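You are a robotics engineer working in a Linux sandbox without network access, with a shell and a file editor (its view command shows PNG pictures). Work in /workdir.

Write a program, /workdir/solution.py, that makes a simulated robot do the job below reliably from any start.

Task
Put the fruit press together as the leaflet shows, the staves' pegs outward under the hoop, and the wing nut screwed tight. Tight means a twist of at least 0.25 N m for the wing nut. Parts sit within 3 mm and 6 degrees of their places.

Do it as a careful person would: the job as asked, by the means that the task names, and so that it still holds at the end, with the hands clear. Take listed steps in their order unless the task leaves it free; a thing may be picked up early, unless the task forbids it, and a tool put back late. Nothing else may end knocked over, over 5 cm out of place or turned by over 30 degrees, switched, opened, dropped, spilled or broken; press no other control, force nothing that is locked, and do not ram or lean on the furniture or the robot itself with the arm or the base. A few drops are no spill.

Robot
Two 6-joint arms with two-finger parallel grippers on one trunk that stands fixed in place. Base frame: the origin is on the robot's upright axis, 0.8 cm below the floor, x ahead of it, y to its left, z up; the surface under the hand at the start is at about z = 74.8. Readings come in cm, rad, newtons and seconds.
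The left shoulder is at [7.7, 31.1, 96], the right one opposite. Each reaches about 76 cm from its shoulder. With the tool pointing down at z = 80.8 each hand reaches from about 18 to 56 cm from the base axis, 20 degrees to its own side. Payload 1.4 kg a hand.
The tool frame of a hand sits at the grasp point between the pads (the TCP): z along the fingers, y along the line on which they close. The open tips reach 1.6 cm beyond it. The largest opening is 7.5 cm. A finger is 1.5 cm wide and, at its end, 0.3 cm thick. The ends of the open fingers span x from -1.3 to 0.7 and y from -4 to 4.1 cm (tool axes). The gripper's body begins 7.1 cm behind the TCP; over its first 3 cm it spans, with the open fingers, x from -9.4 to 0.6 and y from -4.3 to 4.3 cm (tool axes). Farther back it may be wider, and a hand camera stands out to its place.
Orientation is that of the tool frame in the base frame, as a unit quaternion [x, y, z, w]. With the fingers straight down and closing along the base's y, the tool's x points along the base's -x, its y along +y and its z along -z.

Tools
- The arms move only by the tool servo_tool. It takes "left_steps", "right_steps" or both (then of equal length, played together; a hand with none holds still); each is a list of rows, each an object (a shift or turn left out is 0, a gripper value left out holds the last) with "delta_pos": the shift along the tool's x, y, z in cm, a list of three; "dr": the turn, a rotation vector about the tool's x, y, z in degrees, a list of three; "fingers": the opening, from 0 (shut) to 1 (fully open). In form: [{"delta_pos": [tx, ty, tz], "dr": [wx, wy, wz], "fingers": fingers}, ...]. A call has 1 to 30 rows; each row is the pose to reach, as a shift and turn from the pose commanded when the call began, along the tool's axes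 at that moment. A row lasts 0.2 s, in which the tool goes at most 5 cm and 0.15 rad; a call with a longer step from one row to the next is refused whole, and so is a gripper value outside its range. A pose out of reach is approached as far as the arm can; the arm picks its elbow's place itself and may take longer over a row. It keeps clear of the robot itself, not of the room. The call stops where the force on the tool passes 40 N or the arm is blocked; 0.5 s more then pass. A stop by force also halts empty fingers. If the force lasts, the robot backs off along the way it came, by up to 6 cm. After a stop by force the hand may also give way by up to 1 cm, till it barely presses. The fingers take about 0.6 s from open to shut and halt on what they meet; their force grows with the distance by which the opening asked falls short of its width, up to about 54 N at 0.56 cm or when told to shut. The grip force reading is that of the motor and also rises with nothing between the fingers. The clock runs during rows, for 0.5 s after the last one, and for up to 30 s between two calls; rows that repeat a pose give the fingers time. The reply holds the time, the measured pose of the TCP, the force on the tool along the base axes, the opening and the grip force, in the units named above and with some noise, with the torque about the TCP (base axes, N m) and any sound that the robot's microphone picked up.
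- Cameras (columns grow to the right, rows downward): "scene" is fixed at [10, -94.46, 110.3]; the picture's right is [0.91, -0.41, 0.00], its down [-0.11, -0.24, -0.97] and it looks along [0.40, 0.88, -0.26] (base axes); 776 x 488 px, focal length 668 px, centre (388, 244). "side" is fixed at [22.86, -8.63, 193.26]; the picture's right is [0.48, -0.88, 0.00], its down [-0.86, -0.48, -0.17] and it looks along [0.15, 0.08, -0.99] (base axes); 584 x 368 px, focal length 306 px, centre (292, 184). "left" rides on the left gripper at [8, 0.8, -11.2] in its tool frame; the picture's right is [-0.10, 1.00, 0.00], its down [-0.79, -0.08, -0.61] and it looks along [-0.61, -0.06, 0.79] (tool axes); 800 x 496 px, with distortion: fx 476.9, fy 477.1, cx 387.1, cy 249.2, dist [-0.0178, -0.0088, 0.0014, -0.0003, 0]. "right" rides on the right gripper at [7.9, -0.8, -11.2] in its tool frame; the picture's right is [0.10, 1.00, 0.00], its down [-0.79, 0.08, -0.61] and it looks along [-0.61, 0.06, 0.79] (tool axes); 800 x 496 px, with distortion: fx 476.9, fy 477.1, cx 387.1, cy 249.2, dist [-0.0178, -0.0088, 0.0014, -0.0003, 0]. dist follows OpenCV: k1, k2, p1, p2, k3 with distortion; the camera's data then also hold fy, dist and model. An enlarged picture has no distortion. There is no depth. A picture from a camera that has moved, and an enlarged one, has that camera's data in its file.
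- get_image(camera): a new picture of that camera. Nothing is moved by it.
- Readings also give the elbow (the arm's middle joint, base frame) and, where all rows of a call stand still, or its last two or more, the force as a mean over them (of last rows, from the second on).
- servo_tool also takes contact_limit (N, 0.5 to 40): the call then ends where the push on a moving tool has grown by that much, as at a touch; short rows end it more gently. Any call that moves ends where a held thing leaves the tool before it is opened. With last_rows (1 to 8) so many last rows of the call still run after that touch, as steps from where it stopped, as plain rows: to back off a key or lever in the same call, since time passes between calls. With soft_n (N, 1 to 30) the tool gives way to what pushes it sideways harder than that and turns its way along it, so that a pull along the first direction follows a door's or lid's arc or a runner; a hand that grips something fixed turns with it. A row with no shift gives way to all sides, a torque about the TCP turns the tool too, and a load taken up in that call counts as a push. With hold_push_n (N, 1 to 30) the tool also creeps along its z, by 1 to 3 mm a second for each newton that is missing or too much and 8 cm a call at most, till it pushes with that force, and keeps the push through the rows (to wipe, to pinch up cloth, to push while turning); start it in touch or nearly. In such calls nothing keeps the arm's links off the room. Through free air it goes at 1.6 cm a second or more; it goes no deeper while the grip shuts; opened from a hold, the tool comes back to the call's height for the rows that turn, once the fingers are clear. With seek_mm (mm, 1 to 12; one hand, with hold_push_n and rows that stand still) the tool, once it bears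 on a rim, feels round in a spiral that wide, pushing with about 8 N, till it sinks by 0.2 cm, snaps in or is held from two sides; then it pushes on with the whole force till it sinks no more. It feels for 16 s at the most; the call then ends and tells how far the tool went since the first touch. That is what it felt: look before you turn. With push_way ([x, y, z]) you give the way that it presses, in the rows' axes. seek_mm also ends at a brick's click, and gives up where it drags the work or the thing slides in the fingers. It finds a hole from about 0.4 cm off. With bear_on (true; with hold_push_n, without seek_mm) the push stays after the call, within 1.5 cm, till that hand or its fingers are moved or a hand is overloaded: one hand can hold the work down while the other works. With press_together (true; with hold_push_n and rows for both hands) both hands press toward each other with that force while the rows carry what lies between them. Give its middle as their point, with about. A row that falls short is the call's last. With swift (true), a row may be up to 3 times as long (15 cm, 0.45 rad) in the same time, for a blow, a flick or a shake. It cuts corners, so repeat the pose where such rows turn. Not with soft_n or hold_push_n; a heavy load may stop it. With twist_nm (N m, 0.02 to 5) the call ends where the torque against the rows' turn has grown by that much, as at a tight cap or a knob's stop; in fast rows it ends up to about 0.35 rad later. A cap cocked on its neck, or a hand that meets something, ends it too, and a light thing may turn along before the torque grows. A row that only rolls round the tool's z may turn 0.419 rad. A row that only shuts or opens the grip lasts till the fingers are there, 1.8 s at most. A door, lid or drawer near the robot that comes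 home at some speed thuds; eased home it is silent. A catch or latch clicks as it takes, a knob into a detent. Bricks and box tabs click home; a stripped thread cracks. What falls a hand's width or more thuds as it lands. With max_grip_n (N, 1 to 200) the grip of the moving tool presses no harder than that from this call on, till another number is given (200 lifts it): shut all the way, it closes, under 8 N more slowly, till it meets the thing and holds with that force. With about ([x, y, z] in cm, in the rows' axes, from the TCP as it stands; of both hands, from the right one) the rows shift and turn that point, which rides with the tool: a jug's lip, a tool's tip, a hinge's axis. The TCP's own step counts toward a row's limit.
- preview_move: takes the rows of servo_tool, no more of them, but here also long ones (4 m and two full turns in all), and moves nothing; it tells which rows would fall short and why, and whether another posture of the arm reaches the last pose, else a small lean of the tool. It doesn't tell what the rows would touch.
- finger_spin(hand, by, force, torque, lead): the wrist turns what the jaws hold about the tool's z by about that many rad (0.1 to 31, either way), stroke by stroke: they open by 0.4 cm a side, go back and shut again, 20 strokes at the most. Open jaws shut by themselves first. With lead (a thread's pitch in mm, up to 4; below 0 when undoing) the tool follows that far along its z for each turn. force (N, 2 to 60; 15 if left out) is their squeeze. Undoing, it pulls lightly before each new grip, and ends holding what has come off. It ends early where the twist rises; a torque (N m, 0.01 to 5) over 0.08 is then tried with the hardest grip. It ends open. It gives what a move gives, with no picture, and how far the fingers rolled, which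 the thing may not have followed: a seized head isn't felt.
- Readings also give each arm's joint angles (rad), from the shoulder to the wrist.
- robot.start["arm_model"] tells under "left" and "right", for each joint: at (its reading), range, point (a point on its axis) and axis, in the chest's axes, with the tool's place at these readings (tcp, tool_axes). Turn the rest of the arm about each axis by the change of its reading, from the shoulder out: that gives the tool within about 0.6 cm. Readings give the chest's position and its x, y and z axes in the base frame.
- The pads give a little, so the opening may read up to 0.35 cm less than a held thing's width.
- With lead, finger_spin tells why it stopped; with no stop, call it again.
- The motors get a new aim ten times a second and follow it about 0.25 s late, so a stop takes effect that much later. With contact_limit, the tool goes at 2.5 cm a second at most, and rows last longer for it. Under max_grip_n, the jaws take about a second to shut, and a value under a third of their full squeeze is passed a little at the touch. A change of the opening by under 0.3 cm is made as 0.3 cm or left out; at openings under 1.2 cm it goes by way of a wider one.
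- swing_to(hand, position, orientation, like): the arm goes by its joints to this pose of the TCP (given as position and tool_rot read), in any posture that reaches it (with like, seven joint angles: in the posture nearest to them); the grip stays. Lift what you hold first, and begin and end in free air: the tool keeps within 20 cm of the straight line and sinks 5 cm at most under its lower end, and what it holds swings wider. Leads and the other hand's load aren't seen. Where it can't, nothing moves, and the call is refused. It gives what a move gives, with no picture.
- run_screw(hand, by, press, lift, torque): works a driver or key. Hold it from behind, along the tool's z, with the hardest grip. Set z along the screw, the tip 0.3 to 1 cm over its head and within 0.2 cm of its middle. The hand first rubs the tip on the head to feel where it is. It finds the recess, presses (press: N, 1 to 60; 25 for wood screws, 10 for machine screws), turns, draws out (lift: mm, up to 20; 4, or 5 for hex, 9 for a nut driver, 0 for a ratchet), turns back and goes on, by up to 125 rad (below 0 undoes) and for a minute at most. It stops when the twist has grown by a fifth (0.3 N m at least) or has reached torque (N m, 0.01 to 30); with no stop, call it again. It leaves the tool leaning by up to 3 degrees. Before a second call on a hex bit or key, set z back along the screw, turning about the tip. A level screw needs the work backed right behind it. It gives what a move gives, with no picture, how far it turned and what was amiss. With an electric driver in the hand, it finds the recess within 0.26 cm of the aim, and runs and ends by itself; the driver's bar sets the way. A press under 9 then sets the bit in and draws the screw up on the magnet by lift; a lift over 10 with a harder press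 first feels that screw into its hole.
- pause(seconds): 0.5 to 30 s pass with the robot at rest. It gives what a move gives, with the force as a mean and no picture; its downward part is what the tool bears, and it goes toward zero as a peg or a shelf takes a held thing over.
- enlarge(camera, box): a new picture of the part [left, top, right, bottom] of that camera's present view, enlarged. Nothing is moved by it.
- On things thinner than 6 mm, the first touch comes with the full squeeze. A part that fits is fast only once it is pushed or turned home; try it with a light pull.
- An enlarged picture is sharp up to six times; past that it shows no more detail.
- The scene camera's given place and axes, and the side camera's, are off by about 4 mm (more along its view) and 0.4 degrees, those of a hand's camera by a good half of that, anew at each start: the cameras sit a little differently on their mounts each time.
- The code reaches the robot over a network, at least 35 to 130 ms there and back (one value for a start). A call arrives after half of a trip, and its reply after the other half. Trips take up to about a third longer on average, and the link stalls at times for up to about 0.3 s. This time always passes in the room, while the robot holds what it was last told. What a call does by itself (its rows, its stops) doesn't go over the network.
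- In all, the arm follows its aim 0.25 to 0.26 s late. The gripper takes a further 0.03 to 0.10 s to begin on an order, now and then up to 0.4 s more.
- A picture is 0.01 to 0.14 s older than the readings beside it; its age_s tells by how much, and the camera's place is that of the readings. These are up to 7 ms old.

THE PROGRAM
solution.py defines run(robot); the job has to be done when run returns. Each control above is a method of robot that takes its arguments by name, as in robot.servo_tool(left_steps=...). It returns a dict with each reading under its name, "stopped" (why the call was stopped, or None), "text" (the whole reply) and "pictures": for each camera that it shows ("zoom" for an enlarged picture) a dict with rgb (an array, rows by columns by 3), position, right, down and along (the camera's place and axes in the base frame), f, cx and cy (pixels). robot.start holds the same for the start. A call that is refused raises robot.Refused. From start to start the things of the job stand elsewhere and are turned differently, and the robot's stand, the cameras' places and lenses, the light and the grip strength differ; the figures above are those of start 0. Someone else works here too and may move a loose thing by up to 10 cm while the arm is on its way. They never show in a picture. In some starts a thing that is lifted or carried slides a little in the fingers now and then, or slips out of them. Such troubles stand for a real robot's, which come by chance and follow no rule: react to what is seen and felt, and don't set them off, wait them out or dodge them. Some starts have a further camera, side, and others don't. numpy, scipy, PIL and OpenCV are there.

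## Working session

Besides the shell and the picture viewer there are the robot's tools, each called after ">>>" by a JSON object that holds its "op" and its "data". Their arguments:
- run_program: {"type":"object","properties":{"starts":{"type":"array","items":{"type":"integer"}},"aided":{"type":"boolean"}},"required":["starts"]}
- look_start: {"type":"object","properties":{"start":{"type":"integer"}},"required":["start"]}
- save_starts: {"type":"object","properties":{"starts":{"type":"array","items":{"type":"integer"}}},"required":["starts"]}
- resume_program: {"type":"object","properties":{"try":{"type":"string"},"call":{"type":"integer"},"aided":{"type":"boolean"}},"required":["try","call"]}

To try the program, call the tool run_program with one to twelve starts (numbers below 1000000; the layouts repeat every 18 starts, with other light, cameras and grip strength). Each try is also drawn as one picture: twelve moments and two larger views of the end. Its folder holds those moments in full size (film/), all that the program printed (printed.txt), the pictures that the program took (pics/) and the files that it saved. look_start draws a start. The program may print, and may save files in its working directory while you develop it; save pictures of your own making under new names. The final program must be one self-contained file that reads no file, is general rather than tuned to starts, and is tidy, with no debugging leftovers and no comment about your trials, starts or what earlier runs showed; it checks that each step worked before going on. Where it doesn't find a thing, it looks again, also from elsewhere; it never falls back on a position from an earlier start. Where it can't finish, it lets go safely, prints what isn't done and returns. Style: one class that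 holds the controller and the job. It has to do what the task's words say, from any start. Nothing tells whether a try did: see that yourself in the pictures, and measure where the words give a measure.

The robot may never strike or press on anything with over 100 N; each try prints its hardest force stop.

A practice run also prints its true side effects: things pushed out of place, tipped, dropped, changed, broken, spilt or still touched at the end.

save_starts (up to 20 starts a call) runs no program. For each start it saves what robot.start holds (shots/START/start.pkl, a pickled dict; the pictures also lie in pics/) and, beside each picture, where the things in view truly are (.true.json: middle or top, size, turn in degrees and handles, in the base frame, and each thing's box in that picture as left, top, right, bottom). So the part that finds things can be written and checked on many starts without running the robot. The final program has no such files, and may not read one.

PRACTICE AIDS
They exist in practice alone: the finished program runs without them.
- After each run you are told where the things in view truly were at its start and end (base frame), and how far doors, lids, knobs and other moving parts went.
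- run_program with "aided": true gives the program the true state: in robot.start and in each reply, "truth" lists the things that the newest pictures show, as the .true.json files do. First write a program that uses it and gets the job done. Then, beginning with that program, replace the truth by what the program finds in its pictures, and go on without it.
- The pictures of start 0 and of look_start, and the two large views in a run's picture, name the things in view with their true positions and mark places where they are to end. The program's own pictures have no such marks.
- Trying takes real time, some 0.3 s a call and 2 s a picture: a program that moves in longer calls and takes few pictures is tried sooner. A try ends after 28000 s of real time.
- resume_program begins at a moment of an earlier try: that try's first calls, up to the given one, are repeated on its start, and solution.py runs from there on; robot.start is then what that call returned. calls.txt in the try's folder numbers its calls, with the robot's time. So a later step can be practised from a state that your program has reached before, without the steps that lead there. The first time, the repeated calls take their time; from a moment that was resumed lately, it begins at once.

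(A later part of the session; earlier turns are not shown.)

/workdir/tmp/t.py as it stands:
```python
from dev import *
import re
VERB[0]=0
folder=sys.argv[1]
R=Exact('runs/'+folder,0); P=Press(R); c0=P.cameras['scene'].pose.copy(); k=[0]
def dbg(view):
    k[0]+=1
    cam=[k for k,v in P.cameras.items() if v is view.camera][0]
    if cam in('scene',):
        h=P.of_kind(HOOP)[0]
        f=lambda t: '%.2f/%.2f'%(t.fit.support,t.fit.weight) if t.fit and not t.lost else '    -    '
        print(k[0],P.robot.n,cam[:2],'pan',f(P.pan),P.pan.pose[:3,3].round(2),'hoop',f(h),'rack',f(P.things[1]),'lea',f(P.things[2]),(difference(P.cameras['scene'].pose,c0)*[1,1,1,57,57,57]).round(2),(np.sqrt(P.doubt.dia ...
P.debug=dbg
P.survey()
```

```bash
cd /workdir; cat src/j_hands.py
```

```text
    # ------------------------------------------------------------ handling

    def opening(self, arm, thing, grip, gap):
        return self.openings(arm, thing, over(thing.pose), grip[None], gap,
                             self.scenery(thing, *self.arms))[0][0]

    def settle(self, arm, tool, point, tolerance, tries=5):
        """Corrects the arm until a point (tool axes) is where it would be with this tool pose."""
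        for _ in range(tries):
            miss = apply(arm.pose, point) - apply(tool, point)
            self.note("   settle", miss.round(2), round(apart(arm.pose, tool)[1] / DEG, 1), level=2)  # DEV
            if length(miss * (1, 1, 0.6)) < tolerance and apart(arm.pose, tool)[1] < 0.03:
                return True
            if not self.follow(arm, self.line(arm, tool), pace=0.5):
                break
        return False

    def watch(self, arm, thing, spread, helpers=False):
        """Looks at a part that may have moved by about so much. Tells whether it was seen.

        With the other cameras as helpers, it also notices parts in the pan that have been knocked.
        """
        about = PAD if thing is arm.load else None
        self.loosen(thing, spread, about)
        riders = [part for part in self.laden(PAN).riders if helpers and part is not thing]
        for part in riders:
            if part.kind is STAVE and thing.kind is HOOP:
                self.loosen(part, LEAN, apply(part.local, -4.5 * UP))
        names = [self.other(arm).name, "scene"] * helpers
        views = [self.picture(arm.name)]
        views += filter(None, [self.close_up(name, thing.pose[:3, 3], 24) for name in names])
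        found, weights = np.zeros((2, len(riders) + 1))
        for view in views:
            self.observe(view, thing)
            for k, fit in enumerate(part.fit for part in riders + [thing]):
                if fit:
                    found[k] += fit.weight * fit.support
                    weights[k] += fit.weight
        *supports, support = found / (weights + 1e-3)
        self.note("  watch", thing.kind.name, round(support, 2), round(weights[-1], 2), level=2)  # DEV
        if support < SURE:
            support = max(support, self.refit(thing, views, 4 * np.array(spread), about, support))
        if support < FOUND:
            return False
        for part, support, weight in zip(riders, supports, weights):
            if support < FOUND and weight > 0.35:
                part.lost = self.refit(part, views, KNOCK, None, SURE) < 0.35
        if thing.kind is STAVE and thing is not arm.load:
            self.check_peg(thing, views)
        return True

    def refit(self, thing, views, spread, about, support):
        """Tries whether a thing fits better if it stands a bit otherwise. Gives that support."""
        shifts = np.diag(spread) if about is None else lever(thing.local[:3, 3] - about) * spread
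        shifts = thing.slopes[:, thing.slot] @ shifts
        self.prepare(views, thing)
        best = try_around(thing.kind, thing.pose, views, shifts)
        self.note("  refit", thing.kind.name, round(support, 2), round(best.support, 2), (difference(best.pose, thing.pose) * [1, 1, 1, 57, 57, 57]).round(1), level=1)  # DEV
        if best.support > max(FOUND, support + 0.05):
            self.attach(thing, thing.parent, best.pose, 0.25 * spread)
            for view in views:
                self.observe(view, thing)
        return best.support

    def close_on(self, carry, **options):
        """Shuts the jaws about a part. Gives the tool's aim, or None if it didn't get there."""
        arm, thing = carry.arm, carry.thing
        thing.local, thing.fumbled = thing.local @ carry.twin, thing.fumbled + 1
        self.refresh()
        hover = self.postures(arm, drawn_back(thing.pose @ carry.grip, HOVER))
        if not self.draw_near(arm, hover, min(carry.gap + 1, FULL_GAP)):
            return None
        expected = thing.pose
        if not self.watch(arm, thing, SHIFT) and thing.fumbled < 3:
            thing.lost = True
            return None
        if np.dot(apart(thing.pose, expected), (1, 1.5)) > 1.7:
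            return None
        tool = thing.pose @ carry.grip
        self.follow(arm, self.line(arm, drawn_back(tool, 3.2), tool), pace=0.3,
                    gap=self.opening(arm, thing, carry.grip, carry.gap))
        self.settle(arm, tool, PAD, 0.15, 3)
        self.set_gap(arm, 0, **options)
        self.note("  gripped", arm.gap, carry.gap, self.reply[arm.name + "_grasp_force"], level=2)  # DEV
        return tool

    def take(self, carry):
        """Takes hold of a part. Tells whether the hand has it."""
        arm, thing, tool = carry.arm, carry.thing, self.close_on(carry)
        if tool is None:
            return False
        if abs(arm.gap + 0.1 - carry.gap) > 0.4:
            self.set_gap(arm, carry.gap + 1.5)
            self.follow(arm, self.line(arm, drawn_back(tool, HOVER)), pace=0.4)
            self.note("MISSED", thing.kind.name, level=0)  # DEV
            thing.lost = thing.fumbled > 1 or not self.watch(arm, thing, SHIFT + DROP)
            return False
        slip = difference(inverse(tool) @ arm.pose, np.eye(4)) * (1, 0, 1, 0, 1, 0)
        held = arm.pose @ inverse(carry.grip @ nudged(np.eye(4), slip))
        self.attach(thing, arm, held, np.zeros(6))
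        self.loosen(thing, [0.15, 0.08, 0.15, 0.015, 0.03, 0.02], PAD)
        arm.load, thing.fumbled = thing, 0
        return True

    def holding(self, arm, carry):
        """Tells whether the part is still in the jaws; if not, it has to be looked for."""
        if arm.load and arm.gap < carry.gap - 0.55:
            self.note("SLIPPED", arm.load.kind.name, arm.load.pose[:3, 3].round(1), level=0)  # DEV
            self.attach(arm.load, None, arm.load.pose, np.ones(6))
            arm.load.lost, arm.load = True, None
        return arm.load is not None

    def bring(self, arm, frames, **options):
        """Moves the held part through poses."""
        return self.follow(arm, self.line(arm, *(frames @ inverse(arm.load.local))), **options)

    def release(self, carry, parent):
        """Lets go, draws back and looks how the part stands."""
        arm, thing = carry.arm, carry.thing
        self.relax(arm)
        opening = self.opening(arm, thing, inverse(thing.local), carry.gap)
        self.attach(thing, parent, thing.pose, DROP / 2)
        arm.load = None
        self.set_gap(arm, opening)
        self.follow(arm, self.line(arm, drawn_back(arm.pose, HOVER)), pace=0.35)
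        for part in self.things:
            if part.parent is parent is self.pan:
                self.loosen(part, DROP / 5)
                part.leeway = min(part.leeway + 0.07, 1.05)
        thing.lost = not self.watch(arm, thing, DROP, parent is not None)

    def fetch(self, carry):
        """Picks a part up and brings it over its site. Tells whether it is there, in the hand."""
        arm, thing = carry.arm, carry.thing
        if not self.take(carry):
            return False
        before = thing.local  # DEV
        self.follow(arm, self.line(arm, raised(arm.pose, self.lift_for(thing))), pace=0.4, rest=0)
        arrived = False
        for _ in range(4):
            if not self.holding(arm, carry):
                return False
            self.watch(arm, thing, SLIDE)
            self.note("  in hand", (difference(thing.local, before) * [1, 1, 1, 57, 57, 57]).round(2))  # DEV
            if arrived:
                break
            arrived = self.approach(arm, self.postures(arm, carry.site[0] @ inverse(thing.local)))
        if self.pan.unseen:
            self.watch(arm, thing, SLIDE / 2, helpers=True)
        if self.pan.unseen > 1:
            self.find_lost()
        elif arrived:
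            return True
        self.put_aside(arm)
        return False

    def lift_for(self, thing):
        """How far a part has to rise before it is free to travel."""
        x, y, z = (inverse(self.pan.pose) @ thing.pose)[:3, 3]
        return max(HOVER, SPINDLE_TOP + 3.5 - z) if np.hypot(x, y) < 1 else HOVER

    def in_the_way(self, thing, moves):
        """The things that a thing would come close to if it slid through these moves."""
        def close(other):
            points = moved(inverse(moves @ thing.pose)[:, None] @ other.pose, other.kind.outline)
            return distance_to(thing.kind.blocks, points).min() < (1.5 if other.kind.mass else 0.5)

        return [other for other in self.known()
                if other is not thing and other.parent is None and close(other)]

    def can_slide(self, thing, moves):
        """Tells whether a part on the table has a free way and stays well on the table."""
        inside_edge = self.table[cell_of((moves[-1] @ thing.pose)[:3, 3])[:2]]
        return inside_edge > 6 and not self.in_the_way(thing, moves[1:])

    def finger_path(self, arm, thing, push):
        """The postures that lead the shut fingers' tip along a push, or None."""
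        away = unit((thing.pose[:3, 3] - self.foot(arm)) * (1, 1, 0))
        tips = [push.tips[0] + 5 * UP - 2 * away, *push.tips, push.tips[-1] + 5 * UP - 2 * away]
        hands = [turn(heading(away) + swerve) @ turn(np.pi - slant, Y) @ raised(turn(roll), -1.5)
                 for swerve in (-0.3, 0, 0.3) for slant in np.arange(0, 1.3, 0.1)
                 for roll in circle(12)]
        paths = self.postures(arm, np.array([[pose(tip) @ hand for tip in tips] for hand in hands]))
        options, others = [], self.scenery(thing, *self.arms)
        for path in paths[slack(arm.chain, paths).min(1) > 0.04]:
            before, after = (self.clearance(arm, path, 0, [altered(thing, pose=frame)])
                             for frame in (thing.pose, push.moves[-1] @ thing.pose))
            if min(before[:2].min(), self.clearance(arm, path, 0, others).min()) > 0.4:
                height = (self.tools(arm, path[2]) @ HAND_CORNERS[2:].T)[2].min()
                options.append((before[2] + after[-3] + 0.05 * height, path))
        return max(options, key=lambda option: option[0])[1] if options else None

    def poke(self, arm, thing, push, path):
        """Does a push along a path of postures. Tells whether the part was there for it."""
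        expected = thing.pose
        if not self.draw_near(arm, path[0], 1.5):
            return False
        thing.lost = not self.watch(arm, thing, SHIFT, thing.parent is self.pan)
        if thing.lost or apart(thing.pose, expected)[0] > 0.5:
            return False
        self.set_gap(arm, 0.1)
        for part, force in ((path[1:3], 0), (path[2:-2], 1), (path[-2:], 0)):
            arm.force = force * push.force
            done = self.follow(arm, part, pace=0.2, free=False, contact_limit=22)
            self.note("  poked", (arm.pose - self.tools(arm, part[-1]))[:3, 3].round(2), self.reply[arm.name + "_contact_force"])  # DEV
            if not done or apart(arm.pose, self.tools(arm, part[-1]))[0] > 2:
                arm.force = np.zeros(3)
                self.follow(arm, self.line(arm, raised(arm.pose, HOVER)), pace=0.3, free=False)
                break
        return True

    def tow(self, thing):
        """Pinches the near end of a part that no proper grip reaches, and draws it nearer."""
        arm = self.nearer_arm(thing.pose)
        toward = unit((self.foot(arm) - thing.pose[:3, 3]) * (1, 1, 0))
        stand_in = altered(thing, kind=altered(thing.kind, grips=end_grips(thing, toward),
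                                               twins=thing.kind.twins[:1]))
        for distance, swerve in itertools.product((11, 7, 4), (0, -0.4, 0.4, -0.8, 0.8)):
            moves = sliding(distance * rot(swerve * UP) @ toward)
            carry = self.plan(stand_in, [moves[1::2] @ thing.pose], [], thing)
            if np.isfinite(carry.cost) and self.can_slide(thing, moves):
                break
        else:
            return False
        self.note("tow", thing.kind.name, round(carry.cost, 1), carry.text, level=0)  # DEV
        arm = carry.arm
        if self.close_on(altered(carry, thing=thing), max_grip_n=18) is not None:
            path = self.line(arm, raised(moves[-1] @ arm.pose, 0.1))
            self.follow(arm, path, pace=0.25, free=False)
            self.attach(thing, None, moves[-1] @ thing.pose, SHIFT)
            self.set_gap(arm, FULL_GAP, max_grip_n=200)
            self.follow(arm, self.line(arm, raised(arm.pose, HOVER)), pace=0.35)
            self.step_back(arm, thing)
        return True

    def step_back(self, arm, thing):
        """Leaves a part that has been pushed about, so that it can be looked for."""
        self.go_to_best(arm, *self.viewpoints(arm, thing.pose[:3, 3], (33, 39)), gap=FULL_GAP)
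        thing.lost = True

    def nudge(self, thing):
        """Pushes a part that no hand can grip, so that it comes to lie better."""
        arm, expected = self.nearer_arm(thing.pose), thing.pose
        away = unit((expected[:3, 3] - self.foot(arm)) * (1, 1, 0))
        pushes = [*pulls(thing, -away)]
        if not (among(thing.kind, (DISC, PLATE)) and upright(thing)):
            pushes += swivels(thing)

        def awkwardness(push):
            frame = pose(2 * away) @ push.moves[-1] @ expected
            sites = np.array([over(frame @ twin) for twin in thing.kind.twins])
            return (min(self.reach_costs(arm, sites, thing.kind.grips).min(), 9)
                    + 0.15 * abs(length(frame[:3, 3] - self.foot(arm)) - 41)
                    + 0.6 * length(push.force) + max(thing.fumbled - 3, 0) * self.chance.random())

        thing.fumbled += 1
        for push in sorted(pushes, key=awkwardness):
            path = self.finger_path(arm, thing, push) if self.can_slide(thing, push.moves) else None
            if path is not None:
                break
        else:
            raise Stuck(f"no hand can get the {thing.kind.name} to its place")
        self.note("nudge", thing.kind.name, difference(push.moves[-1] @ expected, expected).round(1), path[2].round(2), level=0)  # DEV
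        if self.poke(arm, thing, push, path):
            self.attach(thing, None, push.moves[-1] @ thing.pose, SHIFT)
            self.step_back(arm, thing)

    def put_down(self, carry):
        arm, goal = carry.arm, carry.site[-1]
        self.bring(arm, np.array([raised(goal, 0.8)]), pace=0.35, rest=0)
        self.bring(arm, np.array([raised(goal, -0.3)]), pace=0.15, free=False)
        self.release(carry, None)

    def put_aside(self, arm):
        """Puts what a hand holds on a free spot of the table, at worst as it hangs in the jaws."""
        thing = arm.load
        self.note("PUT ASIDE", thing.kind.name, level=0)  # DEV
        grips = SimpleNamespace(tools=inverse(thing.local)[None], costs=np.zeros(1))
        lowest = max(apply(thing.local, thing.kind.outline)[:, 2].max(), 2)
        obstacles = self.scenery(thing, *self.arms)
        for rests in (None, [raised(FLIPS[0] @ thing.local, lowest)]):
            sites = np.reshape(self.free_sites(thing, rests=rests), (-1, 3, 4, 4))
            costs = self.reach_costs(arm, sites, grips)[:, 0]
            for site in sites[np.argsort(costs)[:np.isfinite(costs).sum()]]:
                room = self.openings(arm, thing, site, grips.tools, arm.gap, obstacles)[1]
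                if room > 0 and self.approach(arm, self.postures(arm, site[0] @ grips.tools[0])):
                    thing.fumbled += 1
                    self.put_down(
                        SimpleNamespace(arm=arm, thing=thing, site=site, gap=arm.gap + 0.1))
                    return
        raise Stuck(f"there is no free way for the {thing.kind.name}")

    def nearest(self, thing, seat):
        """The pose of a part in a seat, the way round in which it now is."""
        frames = self.pan.pose @ seat.local @ thing.kind.twins
        return frames[apart(frames, thing.pose)[1].argmin()]

    def offset(self, thing, seat):
        """The step from a seat to a part, in the pan's axes."""
        return difference(*(inverse(self.pan.pose) @ [thing.pose, self.nearest(thing, seat)]))

    def press_home(self, arm, seat):
        """Pushes the held part down from the mouth of its seat. Tells how far it is short."""
        for push in (0, 3, 6):
            arm.force = -push * UP
            self.bring(arm, raised(self.nearest(arm.load, seat), -0.35)[None], pace=0.2, free=False)
            self.note("  down", push, (self.offset(arm.load, seat) * [1, 1, 1, 57, 57, 57]).round(2), self.reply[arm.name + "_contact_force"])  # DEV
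            short = self.offset(arm.load, seat)[2]
            if short < 0.2:
                break
        arm.force = np.zeros(3)
        return short

    def centre(self, arm, seat):
        """Sets a held part straight in the middle of a loose seat."""
        part = arm.load
        for _ in range(4):
            self.watch(arm, part, SLIDE / 2, helpers=True)
            self.note("  centre", (self.offset(part, seat) * [1, 1, 1, 57, 57, 57]).round(2), self.reply[arm.name + "_contact_force"])  # DEV
            step = difference(self.nearest(part, seat), part.pose)
            if length(step[:2]) < 0.11 and abs(step[5]) < 2 * DEG:
                break
            step[:2] *= 1.3 if part.kind is HOOP else 1
            self.settle(arm, nudged(part.pose, step) @ inverse(part.local), PAD, 0.08, 3)
            self.loosen(arm.play, 2 * PLAY)

    def straighten(self, part, seat):
        """Grips a part that is a little off in its seat and centres it. Tells if a hand can."""
        carry = self.plan(part, [over(self.nearest(part, seat))], [])
        if np.isfinite(carry.cost) and self.take(carry):
            self.centre(carry.arm, seat)
            self.release(carry, self.pan)
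        return np.isfinite(carry.cost)

    def insert(self, carry, seat):
        """Lowers the held part into its seat, anew where it lands on a rim. Tells if it is in."""
        arm, thing = carry.arm, carry.thing
        aim = seat.berth

        def at(height):
            return self.pan.pose @ pose(aim + height * UP) @ seat.local

        site = self.site_of(seat, self.pan.pose)
        self.bring(arm, np.array([site[1], at(seat.depth + 0.6)]), pace=0.3)
        for attempt in range(10):
            if not self.holding(arm, carry):
                return False
            self.watch(arm, thing, SLIDE / 2, helpers=True)
            if attempt:
                self.bring(arm, np.array([at(seat.depth + 0.9)]), pace=0.3)
            tip = apply(thing.local, -UP * thing.kind.rests[0][2, 3])
            self.settle(arm, at(seat.depth + 0.4) @ inverse(thing.local), tip, 0.08, 4)
            hover = self.offset(thing, seat)  # DEV
            self.bring(arm, np.array([at(seat.depth - 0.9)]), pace=0.12, free=False)
            miss = self.offset(thing, seat)[:3]
            self.note("  try", attempt, "aim", aim[:2].round(2), "hover", hover[:3].round(2), "->", (self.offset(thing, seat) * [1, 1, 1, 57, 57, 57]).round(2), self.reply[arm.name + "_contact_force"])  # DEV
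            if miss[2] < seat.depth - 0.4 and self.press_home(arm, seat) < seat.drop:
                if among(seat.kind, (BLOCK, HOOP)):
                    self.centre(arm, seat)
                return True
            aim = (0.4 * (aim - miss) + 0.015 * attempt * self.chance.normal(size=3)) * (1, 1, 0)
            aim += seat.berth
        self.bring(arm, site[1::-1], pace=0.3)
        if self.holding(arm, carry):
            self.put_aside(arm)
        return False
```

```bash
cd /workdir; cat src/k_job.py; cat src/i_plan.py
```

```text
    # ------------------------------------------------------------ the steps

    def sits(self, thing, seat, lenience=1):
        """Tells whether a part is in a seat; one just put there is judged strictly."""
        step = self.offset(thing, seat) / thing.leeway / lenience
        return not thing.lost and length(step[:3]) < 0.3 and length(step[3:]) < 6 * DEG

    def unseated(self, seats, lenience=1):
        return [part for part in self.of_kind(seats[0].kind)
                if not any(self.sits(part, seat, lenience) for seat in seats)]

    def in_pan(self, thing):
        return length((thing.pose - self.pan.pose)[:2, 3]) < 10 and thing.pose[2, 3] > FLOOR

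    def site_of(self, seat, pan):
        lowest = seat.local[2, 3] - seat.kind.rests[0][2, 3]
        height = seat.depth if any(seat.entry) else SPINDLE_TOP - lowest + 0.4
        site = over(pan @ seat.local, seat.entry, height + 1.2)
        if seat.kind is NUT:
            site[0] = site[0] @ turn(-FIRST_STROKE)
        return site

    def deliver(self, parts, goals):
        """Does the next carry of one of some parts. Gives it, if the part now hangs over a goal."""
        if self.find_lost():
            return None
        carry = self.best_carry(parts, goals)
        if not carry:
            self.free_up(parts[self.chance.integers(len(parts))], goals)
        elif self.fetch(carry):
            if carry.goal is not None:
                return carry
            self.put_down(carry)
        return None

    def clear_away(self, thing, frames):
        """Does the next carry that gets a part well away from some places."""
        zones = [SimpleNamespace(pose=frame, kind=altered(PAN, blocks=[column(15, both(20))]))
                 for frame in frames]
        carry = self.deliver([thing], self.free_sites(thing, zones) or self.free_sites(thing))
        if carry:
            self.put_down(carry)

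    def stand_up(self, thing):
        """Sets a fallen part down aslant, so that it tips upright. Tells whether a hand can."""
        if upright(thing) or not thing.kind.leanings:
            return False
        carry = self.best_carry([thing], self.free_sites(thing, rests=thing.kind.leanings))
        if carry and self.fetch(carry):
            self.put_down(carry)
            thing.lost = True
        return bool(carry)

    def free_up(self, thing, goals):
        """For a part that can't be taken as it stands: clears a neighbour away, or moves it."""
        if thing.kind is PLATE and self.hemmed_in(self.pan.pose):
            self.draw_pan_near()
            return
        if self.stand_up(thing):
            return
        for other in self.known():
            near = apart(other.pose, np.array([thing.pose, self.pan.pose]))[0].min() < 25
            if near and other is not thing and other.kind.mass and other.parent is None:
                other.lost = True
                helps = self.best_carry([thing], goals)
                other.lost = False
                if helps and self.best_carry([other], self.free_sites(other)):
                    self.clear_away(other, [thing.pose, self.pan.pose])
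                    return
        far = length(thing.pose[:3, 3] - self.foot(self.nearer_arm(thing.pose))) > 46
        if not (far and self.tow(thing)):
            self.nudge(thing)

    def mend_hoop(self):
        """Rights a hoop that is on the staves, but askew or above the pegs. Tells if so."""
        hoop, seat = self.of_kind(HOOP)[0], HOOP_SEATS[0]
        *aside, height, _, _, twist = self.offset(hoop, seat)
        if length(aside) > 1.2 or not -0.5 < height < 2.1 or hoop.mended > 8:
            return False
        if self.unseated(STAVE_SEATS, 3):
            return False
        if max(length(aside), 3 * abs(twist)) > 0.17 + 0.01 * hoop.mended:
            self.straighten(hoop, seat)
        elif height > 0.1 + 0.02 * hoop.mended or not self.sits(hoop, seat):
            self.press_down(hoop)
        else:
            return False
        self.note("mended hoop", np.round([*aside, height], 2), (self.offset(hoop, seat) * [1, 1, 1, 57, 57, 57]).round(2), level=0)  # DEV
        hoop.mended += 1
        return True

    def mend_block(self):
        """Turns the drilled block back if it has been knocked round on the spindle. Tells if so."""
        part, seat = self.of_kind(DRILLED)[0], DRILLED_SEATS[0]
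        if self.sits(part, seat) or length(self.offset(part, seat)[:5]) > 0.3 or part.mended > 4:
            return False
        self.note("mend block", (self.offset(part, seat) * [1, 1, 1, 57, 57, 57]).round(2), level=0)  # DEV
        part.mended += 1
        return self.straighten(part, seat)

    def press_down(self, hoop):
        """Presses on the hoop's higher lug with a fingertip."""
        push = pressing(hoop)
        for arm in sorted(self.arms, key=lambda arm: length(push.tips[0] - self.foot(arm))):
            path = self.finger_path(arm, hoop, push)
            if path is not None and self.poke(arm, hoop, push, path):
                self.set_gap(arm, FULL_GAP)
                hoop.lost = not self.watch(arm, hoop, DROP, helpers=True)
                return

    def install(self, seats):
        """Does the next carry that gets the parts of a kind into their seats."""
        parts, loose = self.of_kind(seats[0].kind), self.unseated(seats)
        free = [seat for seat in seats if not any(self.sits(part, seat) for part in parts)]
        carry = self.deliver([*filter(self.in_pan, loose)] or loose,
                             [self.site_of(seat, self.pan.pose) for seat in free])
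        if carry and self.insert(carry, free[carry.goal]):
            self.release(carry, self.pan)
            carry.thing.mended = 0
            self.note("  LEFT", carry.thing.kind.name, (self.offset(carry.thing, free[carry.goal]) * [1, 1, 1, 57, 57, 57]).round(2))  # DEV

    def build_up(self):
        """Does the leaflet's steps in order. If one comes undone, the later parts go out again."""
        tries = np.zeros(len(LEAFLET_STEPS))
        while True:
            self.find_lost()
            if self.mend_block() or self.mend_hoop():
                continue
            step = next((k for k, seats in enumerate(LEAFLET_STEPS) if self.unseated(seats)), None)
            if step is None:
                return
            kinds = [seats[0].kind for seats in LEAFLET_STEPS[step:]]
            if not tries[step]: self.keep("before " + kinds[0].name)  # DEV
            tries[step] += 1
            if tries[step] > 15 + 5 * len(self.of_kind(kinds[0])):
                raise Stuck(f"a {kinds[0].name} won't go into its place")
            later = [part for kind in kinds[1:] for part in self.of_kind(kind) if self.in_pan(part)]
            if later:
                self.note("UNDO", later[-1].kind.name, "for", kinds[0].name, level=0)  # DEV
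                self.clear_away(later[-1], [self.pan.pose])
            else:
                self.install(LEAFLET_STEPS[step])

    # ------------------------------------------------------------ the pan

    def seat_costs(self, seat, pans, earlier):
        """For some poses of the pan, how awkward it is to fill a seat after the earlier ones."""
        kind, grips, site = seat.kind, seat.kind.grips, self.site_of(seat, np.eye(4))
        near = pose(self.foot(self.arms[0]) + 27 * X)
        obstacles = [altered(other, pose=near @ other.local) for other in earlier]
        obstacles.append(altered(self.pan, pose=near))
        homes, best = [self.nearer_arm(part.pose) for part in self.of_kind(kind)], 25
        for twin in kind.twins:
            steep = ((site[-1] @ twin @ grips.tools)[:, 2, 2] < -0.8) & (grips.costs < 1)
            crowd = self.crowding(self.arms[0], seat, near @ site @ twin, steep, obstacles)
            usable = altered(grips, costs=np.where(steep, crowd, np.inf))
            for arm in self.arms:
                detour = CARRY_COST * np.mean([home is not arm for home in homes])
                costs = self.reach_costs(arm, pans[:, None] @ site @ twin, usable)
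                best = np.minimum(best, costs.min(1) + detour)
        return best

    def hemmed_in(self, pan):
        """Tells whether the spindle and the trunk keep both hands from a half plate's seat."""
        def has_way(arm, seat):
            site, obstacles = self.site_of(seat, pan), [altered(self.pan, pose=pan), self.trunk]
            handy = self.reach_costs(arm, site[None], PLATE.grips)[0] < 5
            return np.isfinite(self.crowding(arm, seat, site, handy, obstacles)[handy]).any()

        return not all(any(has_way(arm, seat) for arm in self.arms) for seat in LEAFLET_STEPS[0])

    def best_shift(self):
        """By how much the pan should slide so that the arms reach all its seats well."""
        steps = np.arange(-16, 17, 2)
        shifts = np.array([(x, y, 0) for x in steps[steps < 5] for y in steps], float)
        on_table = self.table[cell_of(self.pan.pose[:3, 3] + shifts)[:2]] > 11
        shifts = shifts[on_table | ~shifts.any(1)]
        pans = np.array([pose(shift + 0.5 * X) @ self.pan.pose for shift in shifts])
        costs, earlier = 6 * shifts.any(1) + 0.5 * length(shifts), []
        hands = [raised(seat.local, HOVER) @ FLIPS[0] @ pose(-PAD) for seat in NUT_SEATS]
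        hands = pans[:, None] @ hands
        turns = [(slack(arm.chain, self.postures(arm, hands)) > 0.05).sum(1) for arm in self.arms]
        costs += 10 * np.maximum(7 - np.max(turns, 0), 0)
        for seats in LEAFLET_STEPS[:-1]:
            costs += sum(self.seat_costs(seat, pans, earlier) for seat in seats)
            earlier = earlier + seats
        for k, shift in enumerate(shifts):
            if shift.any():
                costs[k] += sum(CARRY_COST if thing.kind.mass else np.inf
                                for thing in self.in_the_way(self.pan, sliding(shift)))
        for k in np.argsort(costs)[:25]:
            costs[k] += 25 * any(self.hemmed_in(pose(shifts[k] - nearer * X) @ self.pan.pose)
                                 for nearer in (0, 0.4 + shifts[k].any()))
        self.note("pan", self.pan.pose[:2, 3].round(), "shift", shifts[costs.argmin()], costs.min().round(), costs[~shifts.any(1)].round(), level=0)  # DEV
        return shifts[costs.argmin()]

    def drag(self, carry, place):
        """Slides the pan, held by its spindle, to a place; the hand bears some of its weight."""
        arm, pan, pull = carry.arm, self.pan, 9
        first = arm.pose
        goal = first[:3, 3] + (place - pan.pose[:3, 3]) * (1, 1, 0)
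        for _ in range(20):
            way = (goal - arm.pose[:3, 3]) * (1, 1, 0)
            if length(way) < 0.8:
                break
            aim = goal - unit(way) * max(length(way) - 2, 0)
            arm.force = pull * unit(way) + 7 * UP
            if not self.follow(arm, self.line(arm, pose(aim, first[:3, :3])), pace=0.4, free=False):
                break
            self.note("  drag", round(pull, 1), (arm.pose[:3, 3] - aim).round(1), round(apart(arm.pose, first)[1] / DEG), self.reply[arm.name + "_contact_force"], arm.gap)  # DEV
            pull = np.clip(pull + 1.5 * (aim - arm.pose[:3, 3]) @ unit(way), 0, 28)
        arm.force = np.zeros(3)
        self.relax(arm)
        self.attach(pan, None, pose(pan.pose[:3, 3] * (1, 1, 0)) @ turn(heading(pan.pose[:, 0])),
                    [0.6, 0.6, 0.03, 0.002, 0.002, 0.1])
        arm.load = None
        self.set_gap(arm, 4)
        self.follow(arm, self.line(arm, raised(arm.pose, HOVER)), pace=0.4)
        views = []
        for view in self.circle_round(arm, apply(pan.pose, UP * 4), 3):
            self.find_pan(view)
            views.append(view)
        self.check_spout(views)
        self.review(views)

    def draw_pan_near(self):
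        """Where the pan is too far off for the work, clears a way and draws it nearer."""
        pan, shift = self.pan, None
        for _ in range(25):
            if self.find_lost() or shift is None:
                shift = self.best_shift()
            if not shift.any():
                return
            way = np.array([pose(part * shift) @ pan.pose for part in (1 / 3, 2 / 3, 1)])
            blocking = [thing for thing in self.in_the_way(pan, sliding(shift)) if thing.kind.mass]
            carry = self.plan(pan, [way], [])
            if not blocking and np.isinf(carry.cost):
                blocking = sorted(self.things[3:], key=lambda thing: apart(thing.pose, way[-1])[0])
            if blocking:
                self.clear_away(blocking[0], way)
            elif self.take(carry):
                self.note("drag", carry.text, level=0)  # DEV
                self.drag(carry, pan.pose[:3, 3] + shift + 0.5 * unit(shift))
                shift = None
        raise Stuck("the pan can't be drawn within reach")

    # ------------------------------------------------------------ the wing nut

    def on_spindle(self, nut, angles=(0,), rise=0.0):
        """The nut's poses set straight on the spindle, screwed on by angles and then raised."""
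        local = inverse(self.pan.pose) @ nut.pose
        return np.array([self.pan.pose @ turn(heading(local[:, 0]) - angle)
                         @ pose(UP * (local[2, 3] - PITCH * angle / (2 * np.pi) + rise))
                         for angle in angles])

    def stroke(self, arm, angle, pace):
        """Screws the held nut on, with a light push. Tells whether it ran freely."""
        frames = self.on_spindle(arm.load, np.linspace(0, angle, 14)[1:], -0.2)
        done = self.bring(arm, frames, pace=pace, free=False, twist_nm=0.38)
        self.note("  stroke", round(angle, 2), (difference(inverse(self.pan.pose) @ arm.load.pose, np.eye(4)) * [1, 1, 1, 57, 57, 57]).round(2), "J6 %.2f" % arm.joints[5], self.reply[arm.name + "_contact_force"], self.reply[arm.name + "_moment"], arm.gap)  # DEV
        return done and self.reply[arm.name + "_moment"][2] < 0.3

    def next_stroke(self, nut):
        """The grip from above with which the nut can be turned farthest."""
        angles, options = np.linspace(0, 3.5, 36), []
        from_above = np.flatnonzero(NUT.grips.tools[:, 2, 2] < -0.99)
        for arm, k in itertools.product(self.arms, from_above):
            grip = NUT.grips.tools[k]
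            tools = np.array([self.on_spindle(nut, angles, rise) for rise in (0, HOVER)]) @ grip
            free = slack(arm.chain, self.postures(arm, tools)).min(0) > 0.04
            angle = min(angles[1] * np.cumprod(free).sum() - 0.3, np.pi)
            options.append(SimpleNamespace(
                arm=arm, thing=nut, twin=np.eye(4), grip=grip, gap=NUT.grips.gaps[k], angle=angle,
                cost=3 * NUT.grips.costs[k] + 0.02 * apart(arm.pose, nut.pose)[0] - angle))
        return min(options, key=lambda option: option.cost)

    def tighten(self, arm):
        """Twists the held nut on in small steps. Tells whether it has taken the full twist."""
        axis, first = pose(arm.load.local[:3, 3]), arm.pose
        for _ in range(25):
            tool = forward(arm.chain, arm.command) @ axis @ turn(0.02) @ inverse(axis)
            command = backward(arm.chain, tool)
            at_end = apart(arm.pose, first)[1] > 0.2 or slack(arm.chain, command[None]) < 0.01
            if at_end or not self.play(arm, np.tile(command, (3, 1))):
                break
            self.note("  tighten", arm.joints[5].round(3), (arm.command - arm.joints)[5].round(3), self.reply[arm.name + "_contact_force"], self.reply[arm.name + "_moment"], arm.gap)  # DEV
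            if self.reply[arm.name + "_moment"][2] > NUT_TWIST:
                return True
        return False

    def screw_nut(self):
        """Sets the nut on the spindle, runs it down by half turns and tightens it."""
        nut, pan, twists, tight = self.of_kind(NUT)[0], self.pan, 0, False
        for _ in range(60):
            self.find_lost()
            x, y, height = (inverse(pan.pose) @ nut.pose)[:3, 3]
            self.note("nut", (difference(inverse(pan.pose) @ nut.pose, np.eye(4)) * [1, 1, 1, 57, 57, 57]).round(2), tight, level=int(not tight))  # DEV
            if tight and np.hypot(x, y) < 0.5 and height < NUT_HOME + 0.2:
                return
            twists, tight = twists + tight, False
            if twists > 3:
                break
            if np.hypot(x, y) > 0.5 or height > NUT_SEATS[0].local[2, 3] + 0.4:
                carry = self.deliver([nut], [self.site_of(seat, pan.pose) for seat in NUT_SEATS])
                if not carry or not self.insert(carry, NUT_SEATS[carry.goal]):
                    continue
                self.stroke(carry.arm, FIRST_STROKE, 0.5)
            else:
                carry = self.next_stroke(nut)
                if not self.take(carry):
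                    nut.lost = False
                    continue
                if not self.stroke(carry.arm, carry.angle, 1 if height > NUT_HOME + 0.2 else 0.35):
                    tight = self.tighten(carry.arm)
            self.loosen(pan, SHIFT / 5)
            self.release(carry, pan)
        raise Stuck("the wing nut isn't screwed home")

    # ------------------------------------------------------------ the whole job

    def let_go(self):
        """Puts down what the hands hold and takes them out of the way."""
        for arm in sorted(self.arms, key=lambda arm: not arm.load):
            try:
                if arm.load:
                    self.put_aside(arm)
                self.park(arm)
            except (Stuck, self.robot.Refused) as trouble:
                print(f"The {arm.name} hand isn't clear: {trouble}")

    def work(self):
        """Does the job. Where it gets stuck, it looks afresh for the parts and goes on."""
        stages = [self.survey, self.draw_pan_near, self.build_up, self.screw_nut]
        for _ in range(3):
            try:
                while stages:
                    stages[0]()
                    self.keep("after " + stages[0].__name__)  # DEV
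                    del stages[0]
            except (Stuck, self.robot.Refused) as trouble:
                self.keep("stuck")  # DEV
                print(f"Held up: {trouble}.")
            self.let_go()
            undone = [parts for parts in map(self.unseated, LEAFLET_STEPS) if parts]
            if not stages or any(arm.load for arm in self.arms):
                break
            for part in (undone + [self.of_kind(NUT)])[0]:
                part.lost = True
        names = [parts[0].kind.name for parts in undone] + [NUT.name] * bool(stages)
        print(f"Not done: {', '.join(names)}." if names else "The press is put together and tight.")
        self.keep("end")  # DEV

    # ------------------------------------------------------------ planning a carry

    def reach_costs(self, arm, sites, grips):
        """For each site (a part's last poses on its way there) and grip, how awkward that is."""
        low = np.einsum("sj,gjc->sgc", sites[:, -1, 2], grips.tools @ HAND_CORNERS.T).min(2)
        slant = 1 + sites[:, -1, 2] @ grips.tools[:, :, 2].T
        liked = 0.36 if grips is PAN.grips else 0
        costs = grips.costs + 4 * np.abs(slant - liked)
        costs[(low <= 0) | (slant >= 1.05)] = np.inf
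        for frames in (inverse(arm.base.pose) @ sites).swapaxes(0, 1):
            site, grip = np.nonzero(np.isfinite(costs))
            joints = backward(arm.chain, frames[site] @ grips.tools[grip]) - arm.offsets.local
            room = slack(arm.chain, joints)
            strain = 7 * np.maximum(0.18 - room, 0) + joints ** 2 @ (0.17, 0, 0, 0, 0, 0.05)
            costs[site, grip] += np.where(room > 0.05, strain, np.inf)
        return costs

    def openings(self, arm, thing, site, tools, gap, obstacles):
        """For grips of a part at a site, the jaws' best opening and the room that it leaves."""
        part = SimpleNamespace(kind=thing.kind, pose=site[-1])
        empty = np.array([drawn_back(site[-1] @ tools, distance) for distance in (0, 1.5, HOVER)])
        empty, laden = (self.postures(arm, frames).reshape(-1, 6)
                        for frames in (empty, site[:, None] @ tools))
        carrying = self.clearance(arm, laden, gap - 0.2, obstacles).reshape(-1, len(tools)).min(0)
        gaps = np.minimum(gap + np.array([0.7, 1.3, 2.4]), FULL_GAP)
        rooms = np.array([self.clearance(arm, empty, opening, obstacles + [part])
                          .reshape(-1, len(tools)).min(0) for opening in gaps])
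        best = (rooms + 0.03 * gaps[:, None]).argmax(0)
        return gaps[best], np.minimum(rooms.max(0), carrying)

    def crowding(self, arm, thing, site, reachable, obstacles):
        """For the grips that are in reach at a site, the cost of what stands in their way."""
        grips, costs = thing.kind.grips, np.zeros(len(reachable))
        for gap in set(grips.gaps[reachable]):
            chosen = reachable & (grips.gaps == gap)
            room = self.openings(arm, thing, site, grips.tools[chosen], gap, obstacles)[1]
            costs[chosen] = np.where(room > 0.1, 4 * np.maximum(0.9 - room, 0) ** 2, np.inf)
        return costs

    def free_sites(self, thing, keep_off=(), rests=None):
        """Sites on the table where a part can be put down for a while, the roomiest first."""
        kind, sites = thing.kind, []
        cells = 3 * np.argwhere(self.table[::3, ::3, None] > 1 + kind.size)
        spots = (CORNER + CELL * cells) * (1, 1, 0)
        room = self.table[cell_of(spots)[:2]]
        for other in [*self.scenery(thing, *self.arms), *keep_off]:
            for height in (0.5, 3):
                points = apply(inverse(other.pose), spots + height * UP)
                room = np.minimum(room, distance_to(other.kind.blocks, points))
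        near, far = np.sort([length(spots - self.foot(arm)) for arm in self.arms], 0)
        aside = np.maximum(np.abs(spots[:, 1] - self.middle[1]) - 38, 0)
        handy, shared = 20 - 0.15 * np.abs(near - 33) - 0.3 * aside, 70 - 0.6 * far
        for k, rest in enumerate(rests or (kind.rests[:1] if upright(thing) else kind.rests)):
            spare = room - length(apply(rest, kind.outline)[:, :2]).max()
            for liking, count in ((handy, 5 if k else 15), (shared, 2 if k else 5)):
                worth = (np.minimum(spare, 6) + liking) * (spare > 1.5) * (near < 50 + kind.size)
                for _ in range(count):
                    if worth.any():
                        spot = spots[worth.argmax()]
                        worth *= np.interp(length(spots - spot), (5.9, 6, 40), (0, 0.88, 1))
                        sites += [over(pose(spot) @ turn(angle) @ rest) for angle in circle(12)]
        return sites

    def plan(self, thing, goals, stops, *left_out):
        """The first carry of the cheapest way to one of the goals, perhaps by some stops."""
        if not goals:
            return SimpleNamespace(cost=np.inf)
        grips = thing.kind.grips
        starts = [over(thing.pose @ twin) for twin in thing.kind.twins]
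        obstacles = self.scenery(thing, *left_out, *self.arms)
        sites = np.array(starts + goals + stops)
        costs = np.stack([self.reach_costs(arm, sites, grips) for arm in self.arms], 1)
        for hand, arm in enumerate(self.arms):
            far = length(np.array(goals)[:, -1, :3, 3] - self.foot(arm))
            if np.ptp(far) < 13:
                costs[len(starts):len(starts + goals), hand] += 0.5 * (far.max() - far)[:, None]
        costs += 2 * thing.fumbled * self.chance.random(costs.shape[1:])
        checked = set()
        while len(checked) < 160:
            total, steps = cheapest_chain(costs.reshape(len(sites), -1), len(starts), len(goals))
            steps = [(site, *divmod(choice, len(grips.gaps))) for site, choice in steps]
            unchecked = {step[:2] for step in steps} - checked
            if not unchecked:
                break
            for site, hand in unchecked:
                extra = self.crowding(self.arms[hand], thing, sites[site],
                                      np.isfinite(costs[site, hand]), obstacles)
                extra[np.isfinite(extra)] *= site < len(starts + goals)
                costs[site, hand] += extra
            checked |= unchecked
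        if unchecked or not steps:
            return SimpleNamespace(cost=np.inf)
        (start, hand, grip), (end, _, _) = steps[:2]
        text = [(self.arms[h].name[0], sites[s][-1][:2, 3].round(0).tolist(), round(np.arccos(-(sites[s][-1] @ grips.tools[g])[2, 2].clip(-1, 1)) / DEG), float(grips.gaps[g])) for s, h, g in steps]  # DEV
        return SimpleNamespace(arm=self.arms[hand], thing=thing, twin=thing.kind.twins[start],
                               text=text,  # DEV
                               grip=grips.tools[grip], gap=grips.gaps[grip], site=sites[end],
                               goal=end - len(starts) if len(steps) == 2 else None, cost=total)

    def best_carry(self, things, goals):
        """The carry that best gets one of some parts toward one of the goals."""
        carries = [self.plan(thing, goals, []) for thing in things]
        for thing in things:
            if min(carry.cost for carry in carries) > 2.5 * CARRY_COST:
                carries.append(self.plan(thing, goals, self.free_sites(thing)))
        carry = min(carries, key=lambda carry: carry.cost)
        if np.isinf(carry.cost):
            return None
        self.note("plan", carry.thing.kind.name, round(carry.cost, 1), carry.text)  # DEV
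        return carry
```

```bash
cd /workdir; time ./py tmp/t.py 066_start287 2>&1 | head -60; grep -n "pan guess" runs/066_start287/log.txt | head -30
```

```text
1 0 sc pan     -     [0. 0. 0.] hoop     -     rack     -     lea     -     [0. 0. 0. 0. 0. 0.] [0.6  0.6  1.   0.46 0.46 0.46]
2 0 sc pan 0.58/0.42 [52.06 21.48 -0.  ] hoop     -     rack     -     lea     -     [ 0.02  0.04  1.71 -0.28  0.41 -0.02] [0.59 0.59 0.54 0.2  0.23 0.42]
3 5 sc pan 0.59/0.43 [52.03 20.43 -0.  ] hoop     -     rack     -     lea     -     [ 0.02  0.08  2.51 -0.72  0.38 -0.08] [0.59 0.59 0.28 0.09 0.1  0.41]
4 5 sc pan 0.26/0.45 [50.52 16.01 -0.  ] hoop     -     rack     -     lea     -     [ 0.02  0.08  2.45 -0.7   0.38 -0.08] [0.59 0.59 0.28 0.09 0.1  0.41]
7 9 sc pan 0.25/0.44 [50.44 16.34 -0.  ] hoop     -     rack     -     lea     -     [ 0.04  0.23  2.28 -0.65  0.36 -0.03] [0.54 0.48 0.27 0.09 0.1  0.29]
8 9 sc pan 0.27/0.44 [50.45 16.37 -0.  ] hoop     -     rack     -     lea     -     [ 0.02  0.2   2.22 -0.64  0.35 -0.03] [0.54 0.46 0.27 0.09 0.1  0.28]
11 13 sc pan 0.26/0.44 [50.31 16.36 -0.  ] hoop     -     rack     -     lea     -     [-0.01  0.17  2.22 -0.64  0.35  0.01] [0.54 0.45 0.27 0.09 0.1  0.28]
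12 13 sc pan 0.24/0.44 [50.33 16.42 -0.  ] hoop     -     rack     -     lea     -     [-0.04  0.1   2.17 -0.63  0.35  0.02] [0.53 0.44 0.27 0.09 0.1  0.27]
15 18 sc pan 0.27/0.44 [50.34 16.26 -0.  ] hoop     -     rack     -     lea     -     [-0.06 -0.01  2.17 -0.63  0.35 -0.  ] [0.53 0.43 0.27 0.09 0.1  0.27]
16 18 sc pan 0.28/0.45 [50.34 16.25 -0.  ] hoop     -     rack     -     lea     -     [-0.06  0.01  2.12 -0.62  0.34 -0.  ] [0.53 0.42 0.26 0.09 0.1  0.27]
19 22 sc pan 0.24/0.44 [50.31 16.2  -0.  ] hoop     -     rack     -     lea     -     [-0.07 -0.04  2.11 -0.62  0.34  0.  ] [0.53 0.42 0.26 0.09 0.1  0.27]
20 22 sc pan 0.23/0.45 [50.31 16.2  -0.  ] hoop     -     rack     -     lea     -     [-0.07 -0.03  2.06 -0.61  0.34  0.  ] [0.53 0.42 0.26 0.09 0.1  0.27]
23 27 sc pan 0.24/0.44 [50.28 16.22 -0.  ] hoop     -     rack     -     lea     -     [-0.08 -0.02  2.06 -0.61  0.34  0.02] [0.53 0.41 0.26 0.09 0.1  0.26]
24 27 sc pan 0.25/0.45 [50.28 16.24 -0.  ] hoop     -     rack     -     lea     -     [-0.08 -0.03  2.02 -0.6   0.33  0.01] [0.53 0.41 0.26 0.09 0.1  0.26]
27 31 sc pan 0.23/0.45 [50.55 16.28 -0.  ] hoop     -     rack     -     lea     -     [ 0.    0.06  1.99 -0.59  0.33 -0.06] [0.53 0.39 0.26 0.09 0.1  0.25]
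28 31 sc pan 0.23/0.46 [50.55 16.28 -0.  ] hoop     -     rack     -     lea     -     [ 0.    0.05  1.95 -0.58  0.32 -0.06] [0.53 0.38 0.26 0.09 0.1  0.25]
31 35 sc pan 0.24/0.44 [50.55 16.31 -0.  ] hoop     -     rack     -     lea     -     [ 0.01  0.07  1.94 -0.58  0.33 -0.06] [0.53 0.38 0.26 0.09 0.1  0.25]
32 35 sc pan 0.24/0.44 [50.55 16.31 -0.  ] hoop     -     rack     -     lea     -     [ 0.    0.06  1.9  -0.57  0.32 -0.06] [0.52 0.38 0.26 0.09 0.1  0.25]
35 39 sc pan 0.24/0.45 [50.56 16.31 -0.  ] hoop     -     rack     -     lea     -     [ 0.    0.06  1.9  -0.57  0.32 -0.06] [0.52 0.38 0.26 0.09 0.1  0.25]
36 39 sc pan 0.25/0.45 [50.55 16.31 -0.  ] hoop     -     rack     -     lea     -     [ 0.01  0.07  1.85 -0.56  0.32 -0.06] [0.52 0.38 0.26 0.09 0.1  0.25]
39 43 sc pan 0.24/0.44 [50.51 16.36 -0.  ] hoop     -     rack     -     lea     -     [ 0.01  0.1   1.84 -0.56  0.32 -0.04] [0.52 0.37 0.26 0.09 0.1  0.25]
40 43 sc pan 0.22/0.45 [50.51 16.35 -0.  ] hoop     -     rack     -     lea     -     [ 0.01  0.11  1.79 -0.55  0.32 -0.04] [0.52 0.37 0.26 0.09 0.1  0.25]
59 82 sc pan 0.24/0.44 [50.38 16.46 -0.  ] hoop     -     rack     -     lea     -     [-0.01  0.16  1.77 -0.53  0.32  0.01] [0.52 0.37 0.26 0.09 0.1  0.25]
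60 83 sc pan 0.26/0.45 [50.38 16.46 -0.  ] hoop     -     rack     -     lea     -     [-0.01  0.16  1.77 -0.53  0.32  0.01] [0.52 0.37 0.26 0.09 0.1  0.25]
61 84 sc pan 0.21/0.45 [50.38 16.46 -0.  ] hoop     -     rack     -     lea     -     [-0.01  0.16  1.77 -0.53  0.32  0.01] [0.52 0.37 0.26 0.09 0.1  0.25]
91 87 sc pan 0.24/0.44 [50.37 16.45 -0.  ] hoop     -     rack     -     lea     -     [-0.01  0.15  1.76 -0.53  0.32  0.01] [0.52 0.37 0.26 0.09 0.1  0.25]
92 87 sc pan 0.25/0.45 [50.37 16.45 -0.  ] hoop     -     rack     -     lea     -     [-0.01  0.15  1.76 -0.53  0.32  0.01] [0.52 0.37 0.26 0.09 0.1  0.25]
93 87 sc pan 0.21/0.45 [50.37 16.45 -0.  ] hoop     -     rack     -     lea     -     [-0.01  0.15  1.76 -0.53  0.32  0.01] [0.52 0.37 0.26 0.09 0.1  0.25]
123 87 sc pan 0.24/0.44 [50.42 16.46  0.03] hoop 0.21/0.60 rack 0.26/0.11 lea 0.90/0.27 [ 0.35 -0.25  0.85 -0.24  0.41  0.16] [0.3  0.16 0.21 0.07 0.07 0.11]
124 87 sc pan 0.28/0.44 [50.41 16.46  0.03] hoop 0.30/0.61 rack 0.21/0.09 lea 0.81/0.50 [ 0.52 -0.33  0.69 -0.18  0.42  0.21] [0.28 0.13 0.19 0.06 0.07 0.1 ]
125 87 sc pan 0.22/0.44 [50.41 16.46  0.03] hoop 0.22/0.61 rack 0.24/0.11 lea     -     [ 0.61 -0.34  0.33 -0.1   0.32  0.26] [0.27 0.13 0.15 0.05 0.06 0.1 ]
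  peg -1.59 0.0 -1.59
4:[0|0|1]   pan guess (array([52.6, 22.4, -0.8]), np.float64(0.6)) [0. 0. 0.]
11:[11|5|3]   pan guess (array([50.5, 16. ,  1.3]), np.float64(0.74)) [52.  20.4 -0. ]
19:[21|9|7]   pan guess (array([50.5, 16.4,  1.2]), np.float64(0.73)) [50.4 16.3 -0. ]
27:[28|13|11]   pan guess (array([50.5, 16.8,  1. ]), np.float64(0.72)) [50.3 16.4 -0. ]
35:[40|18|15]   pan guess (array([50.3, 16.1,  1.2]), np.float64(0.75)) [50.3 16.3 -0. ]
43:[46|22|19]   pan guess (array([50.3, 16.1,  1.1]), np.float64(0.73)) [50.3 16.2 -0. ]
53:[56|27|23]   pan guess (array([50.2, 16.4,  1. ]), np.float64(0.74)) [50.3 16.2 -0. ]
61:[64|31|27]   pan guess (array([50.6, 16.3,  1.1]), np.float64(0.76)) [50.6 16.3 -0. ]
69:[72|35|31]   pan guess (array([50.6, 16.4,  1. ]), np.float64(0.75)) [50.6 16.3 -0. ]
77:[78|39|35]   pan guess (array([50.5, 16.1,  1.1]), np.float64(0.78)) [50.6 16.3 -0. ]
85:[84|43|39]   pan guess (array([50.5, 16.2,  1.1]), np.float64(0.77)) [50.5 16.4 -0. ]
324:[256|119|134]   pan guess (array([40.2, 16.9,  0.1]), np.float64(0.86)) [40.2 16.9  0. ]
real	1m44.730s
user	1m23.801s
sys	0m1.486s
```

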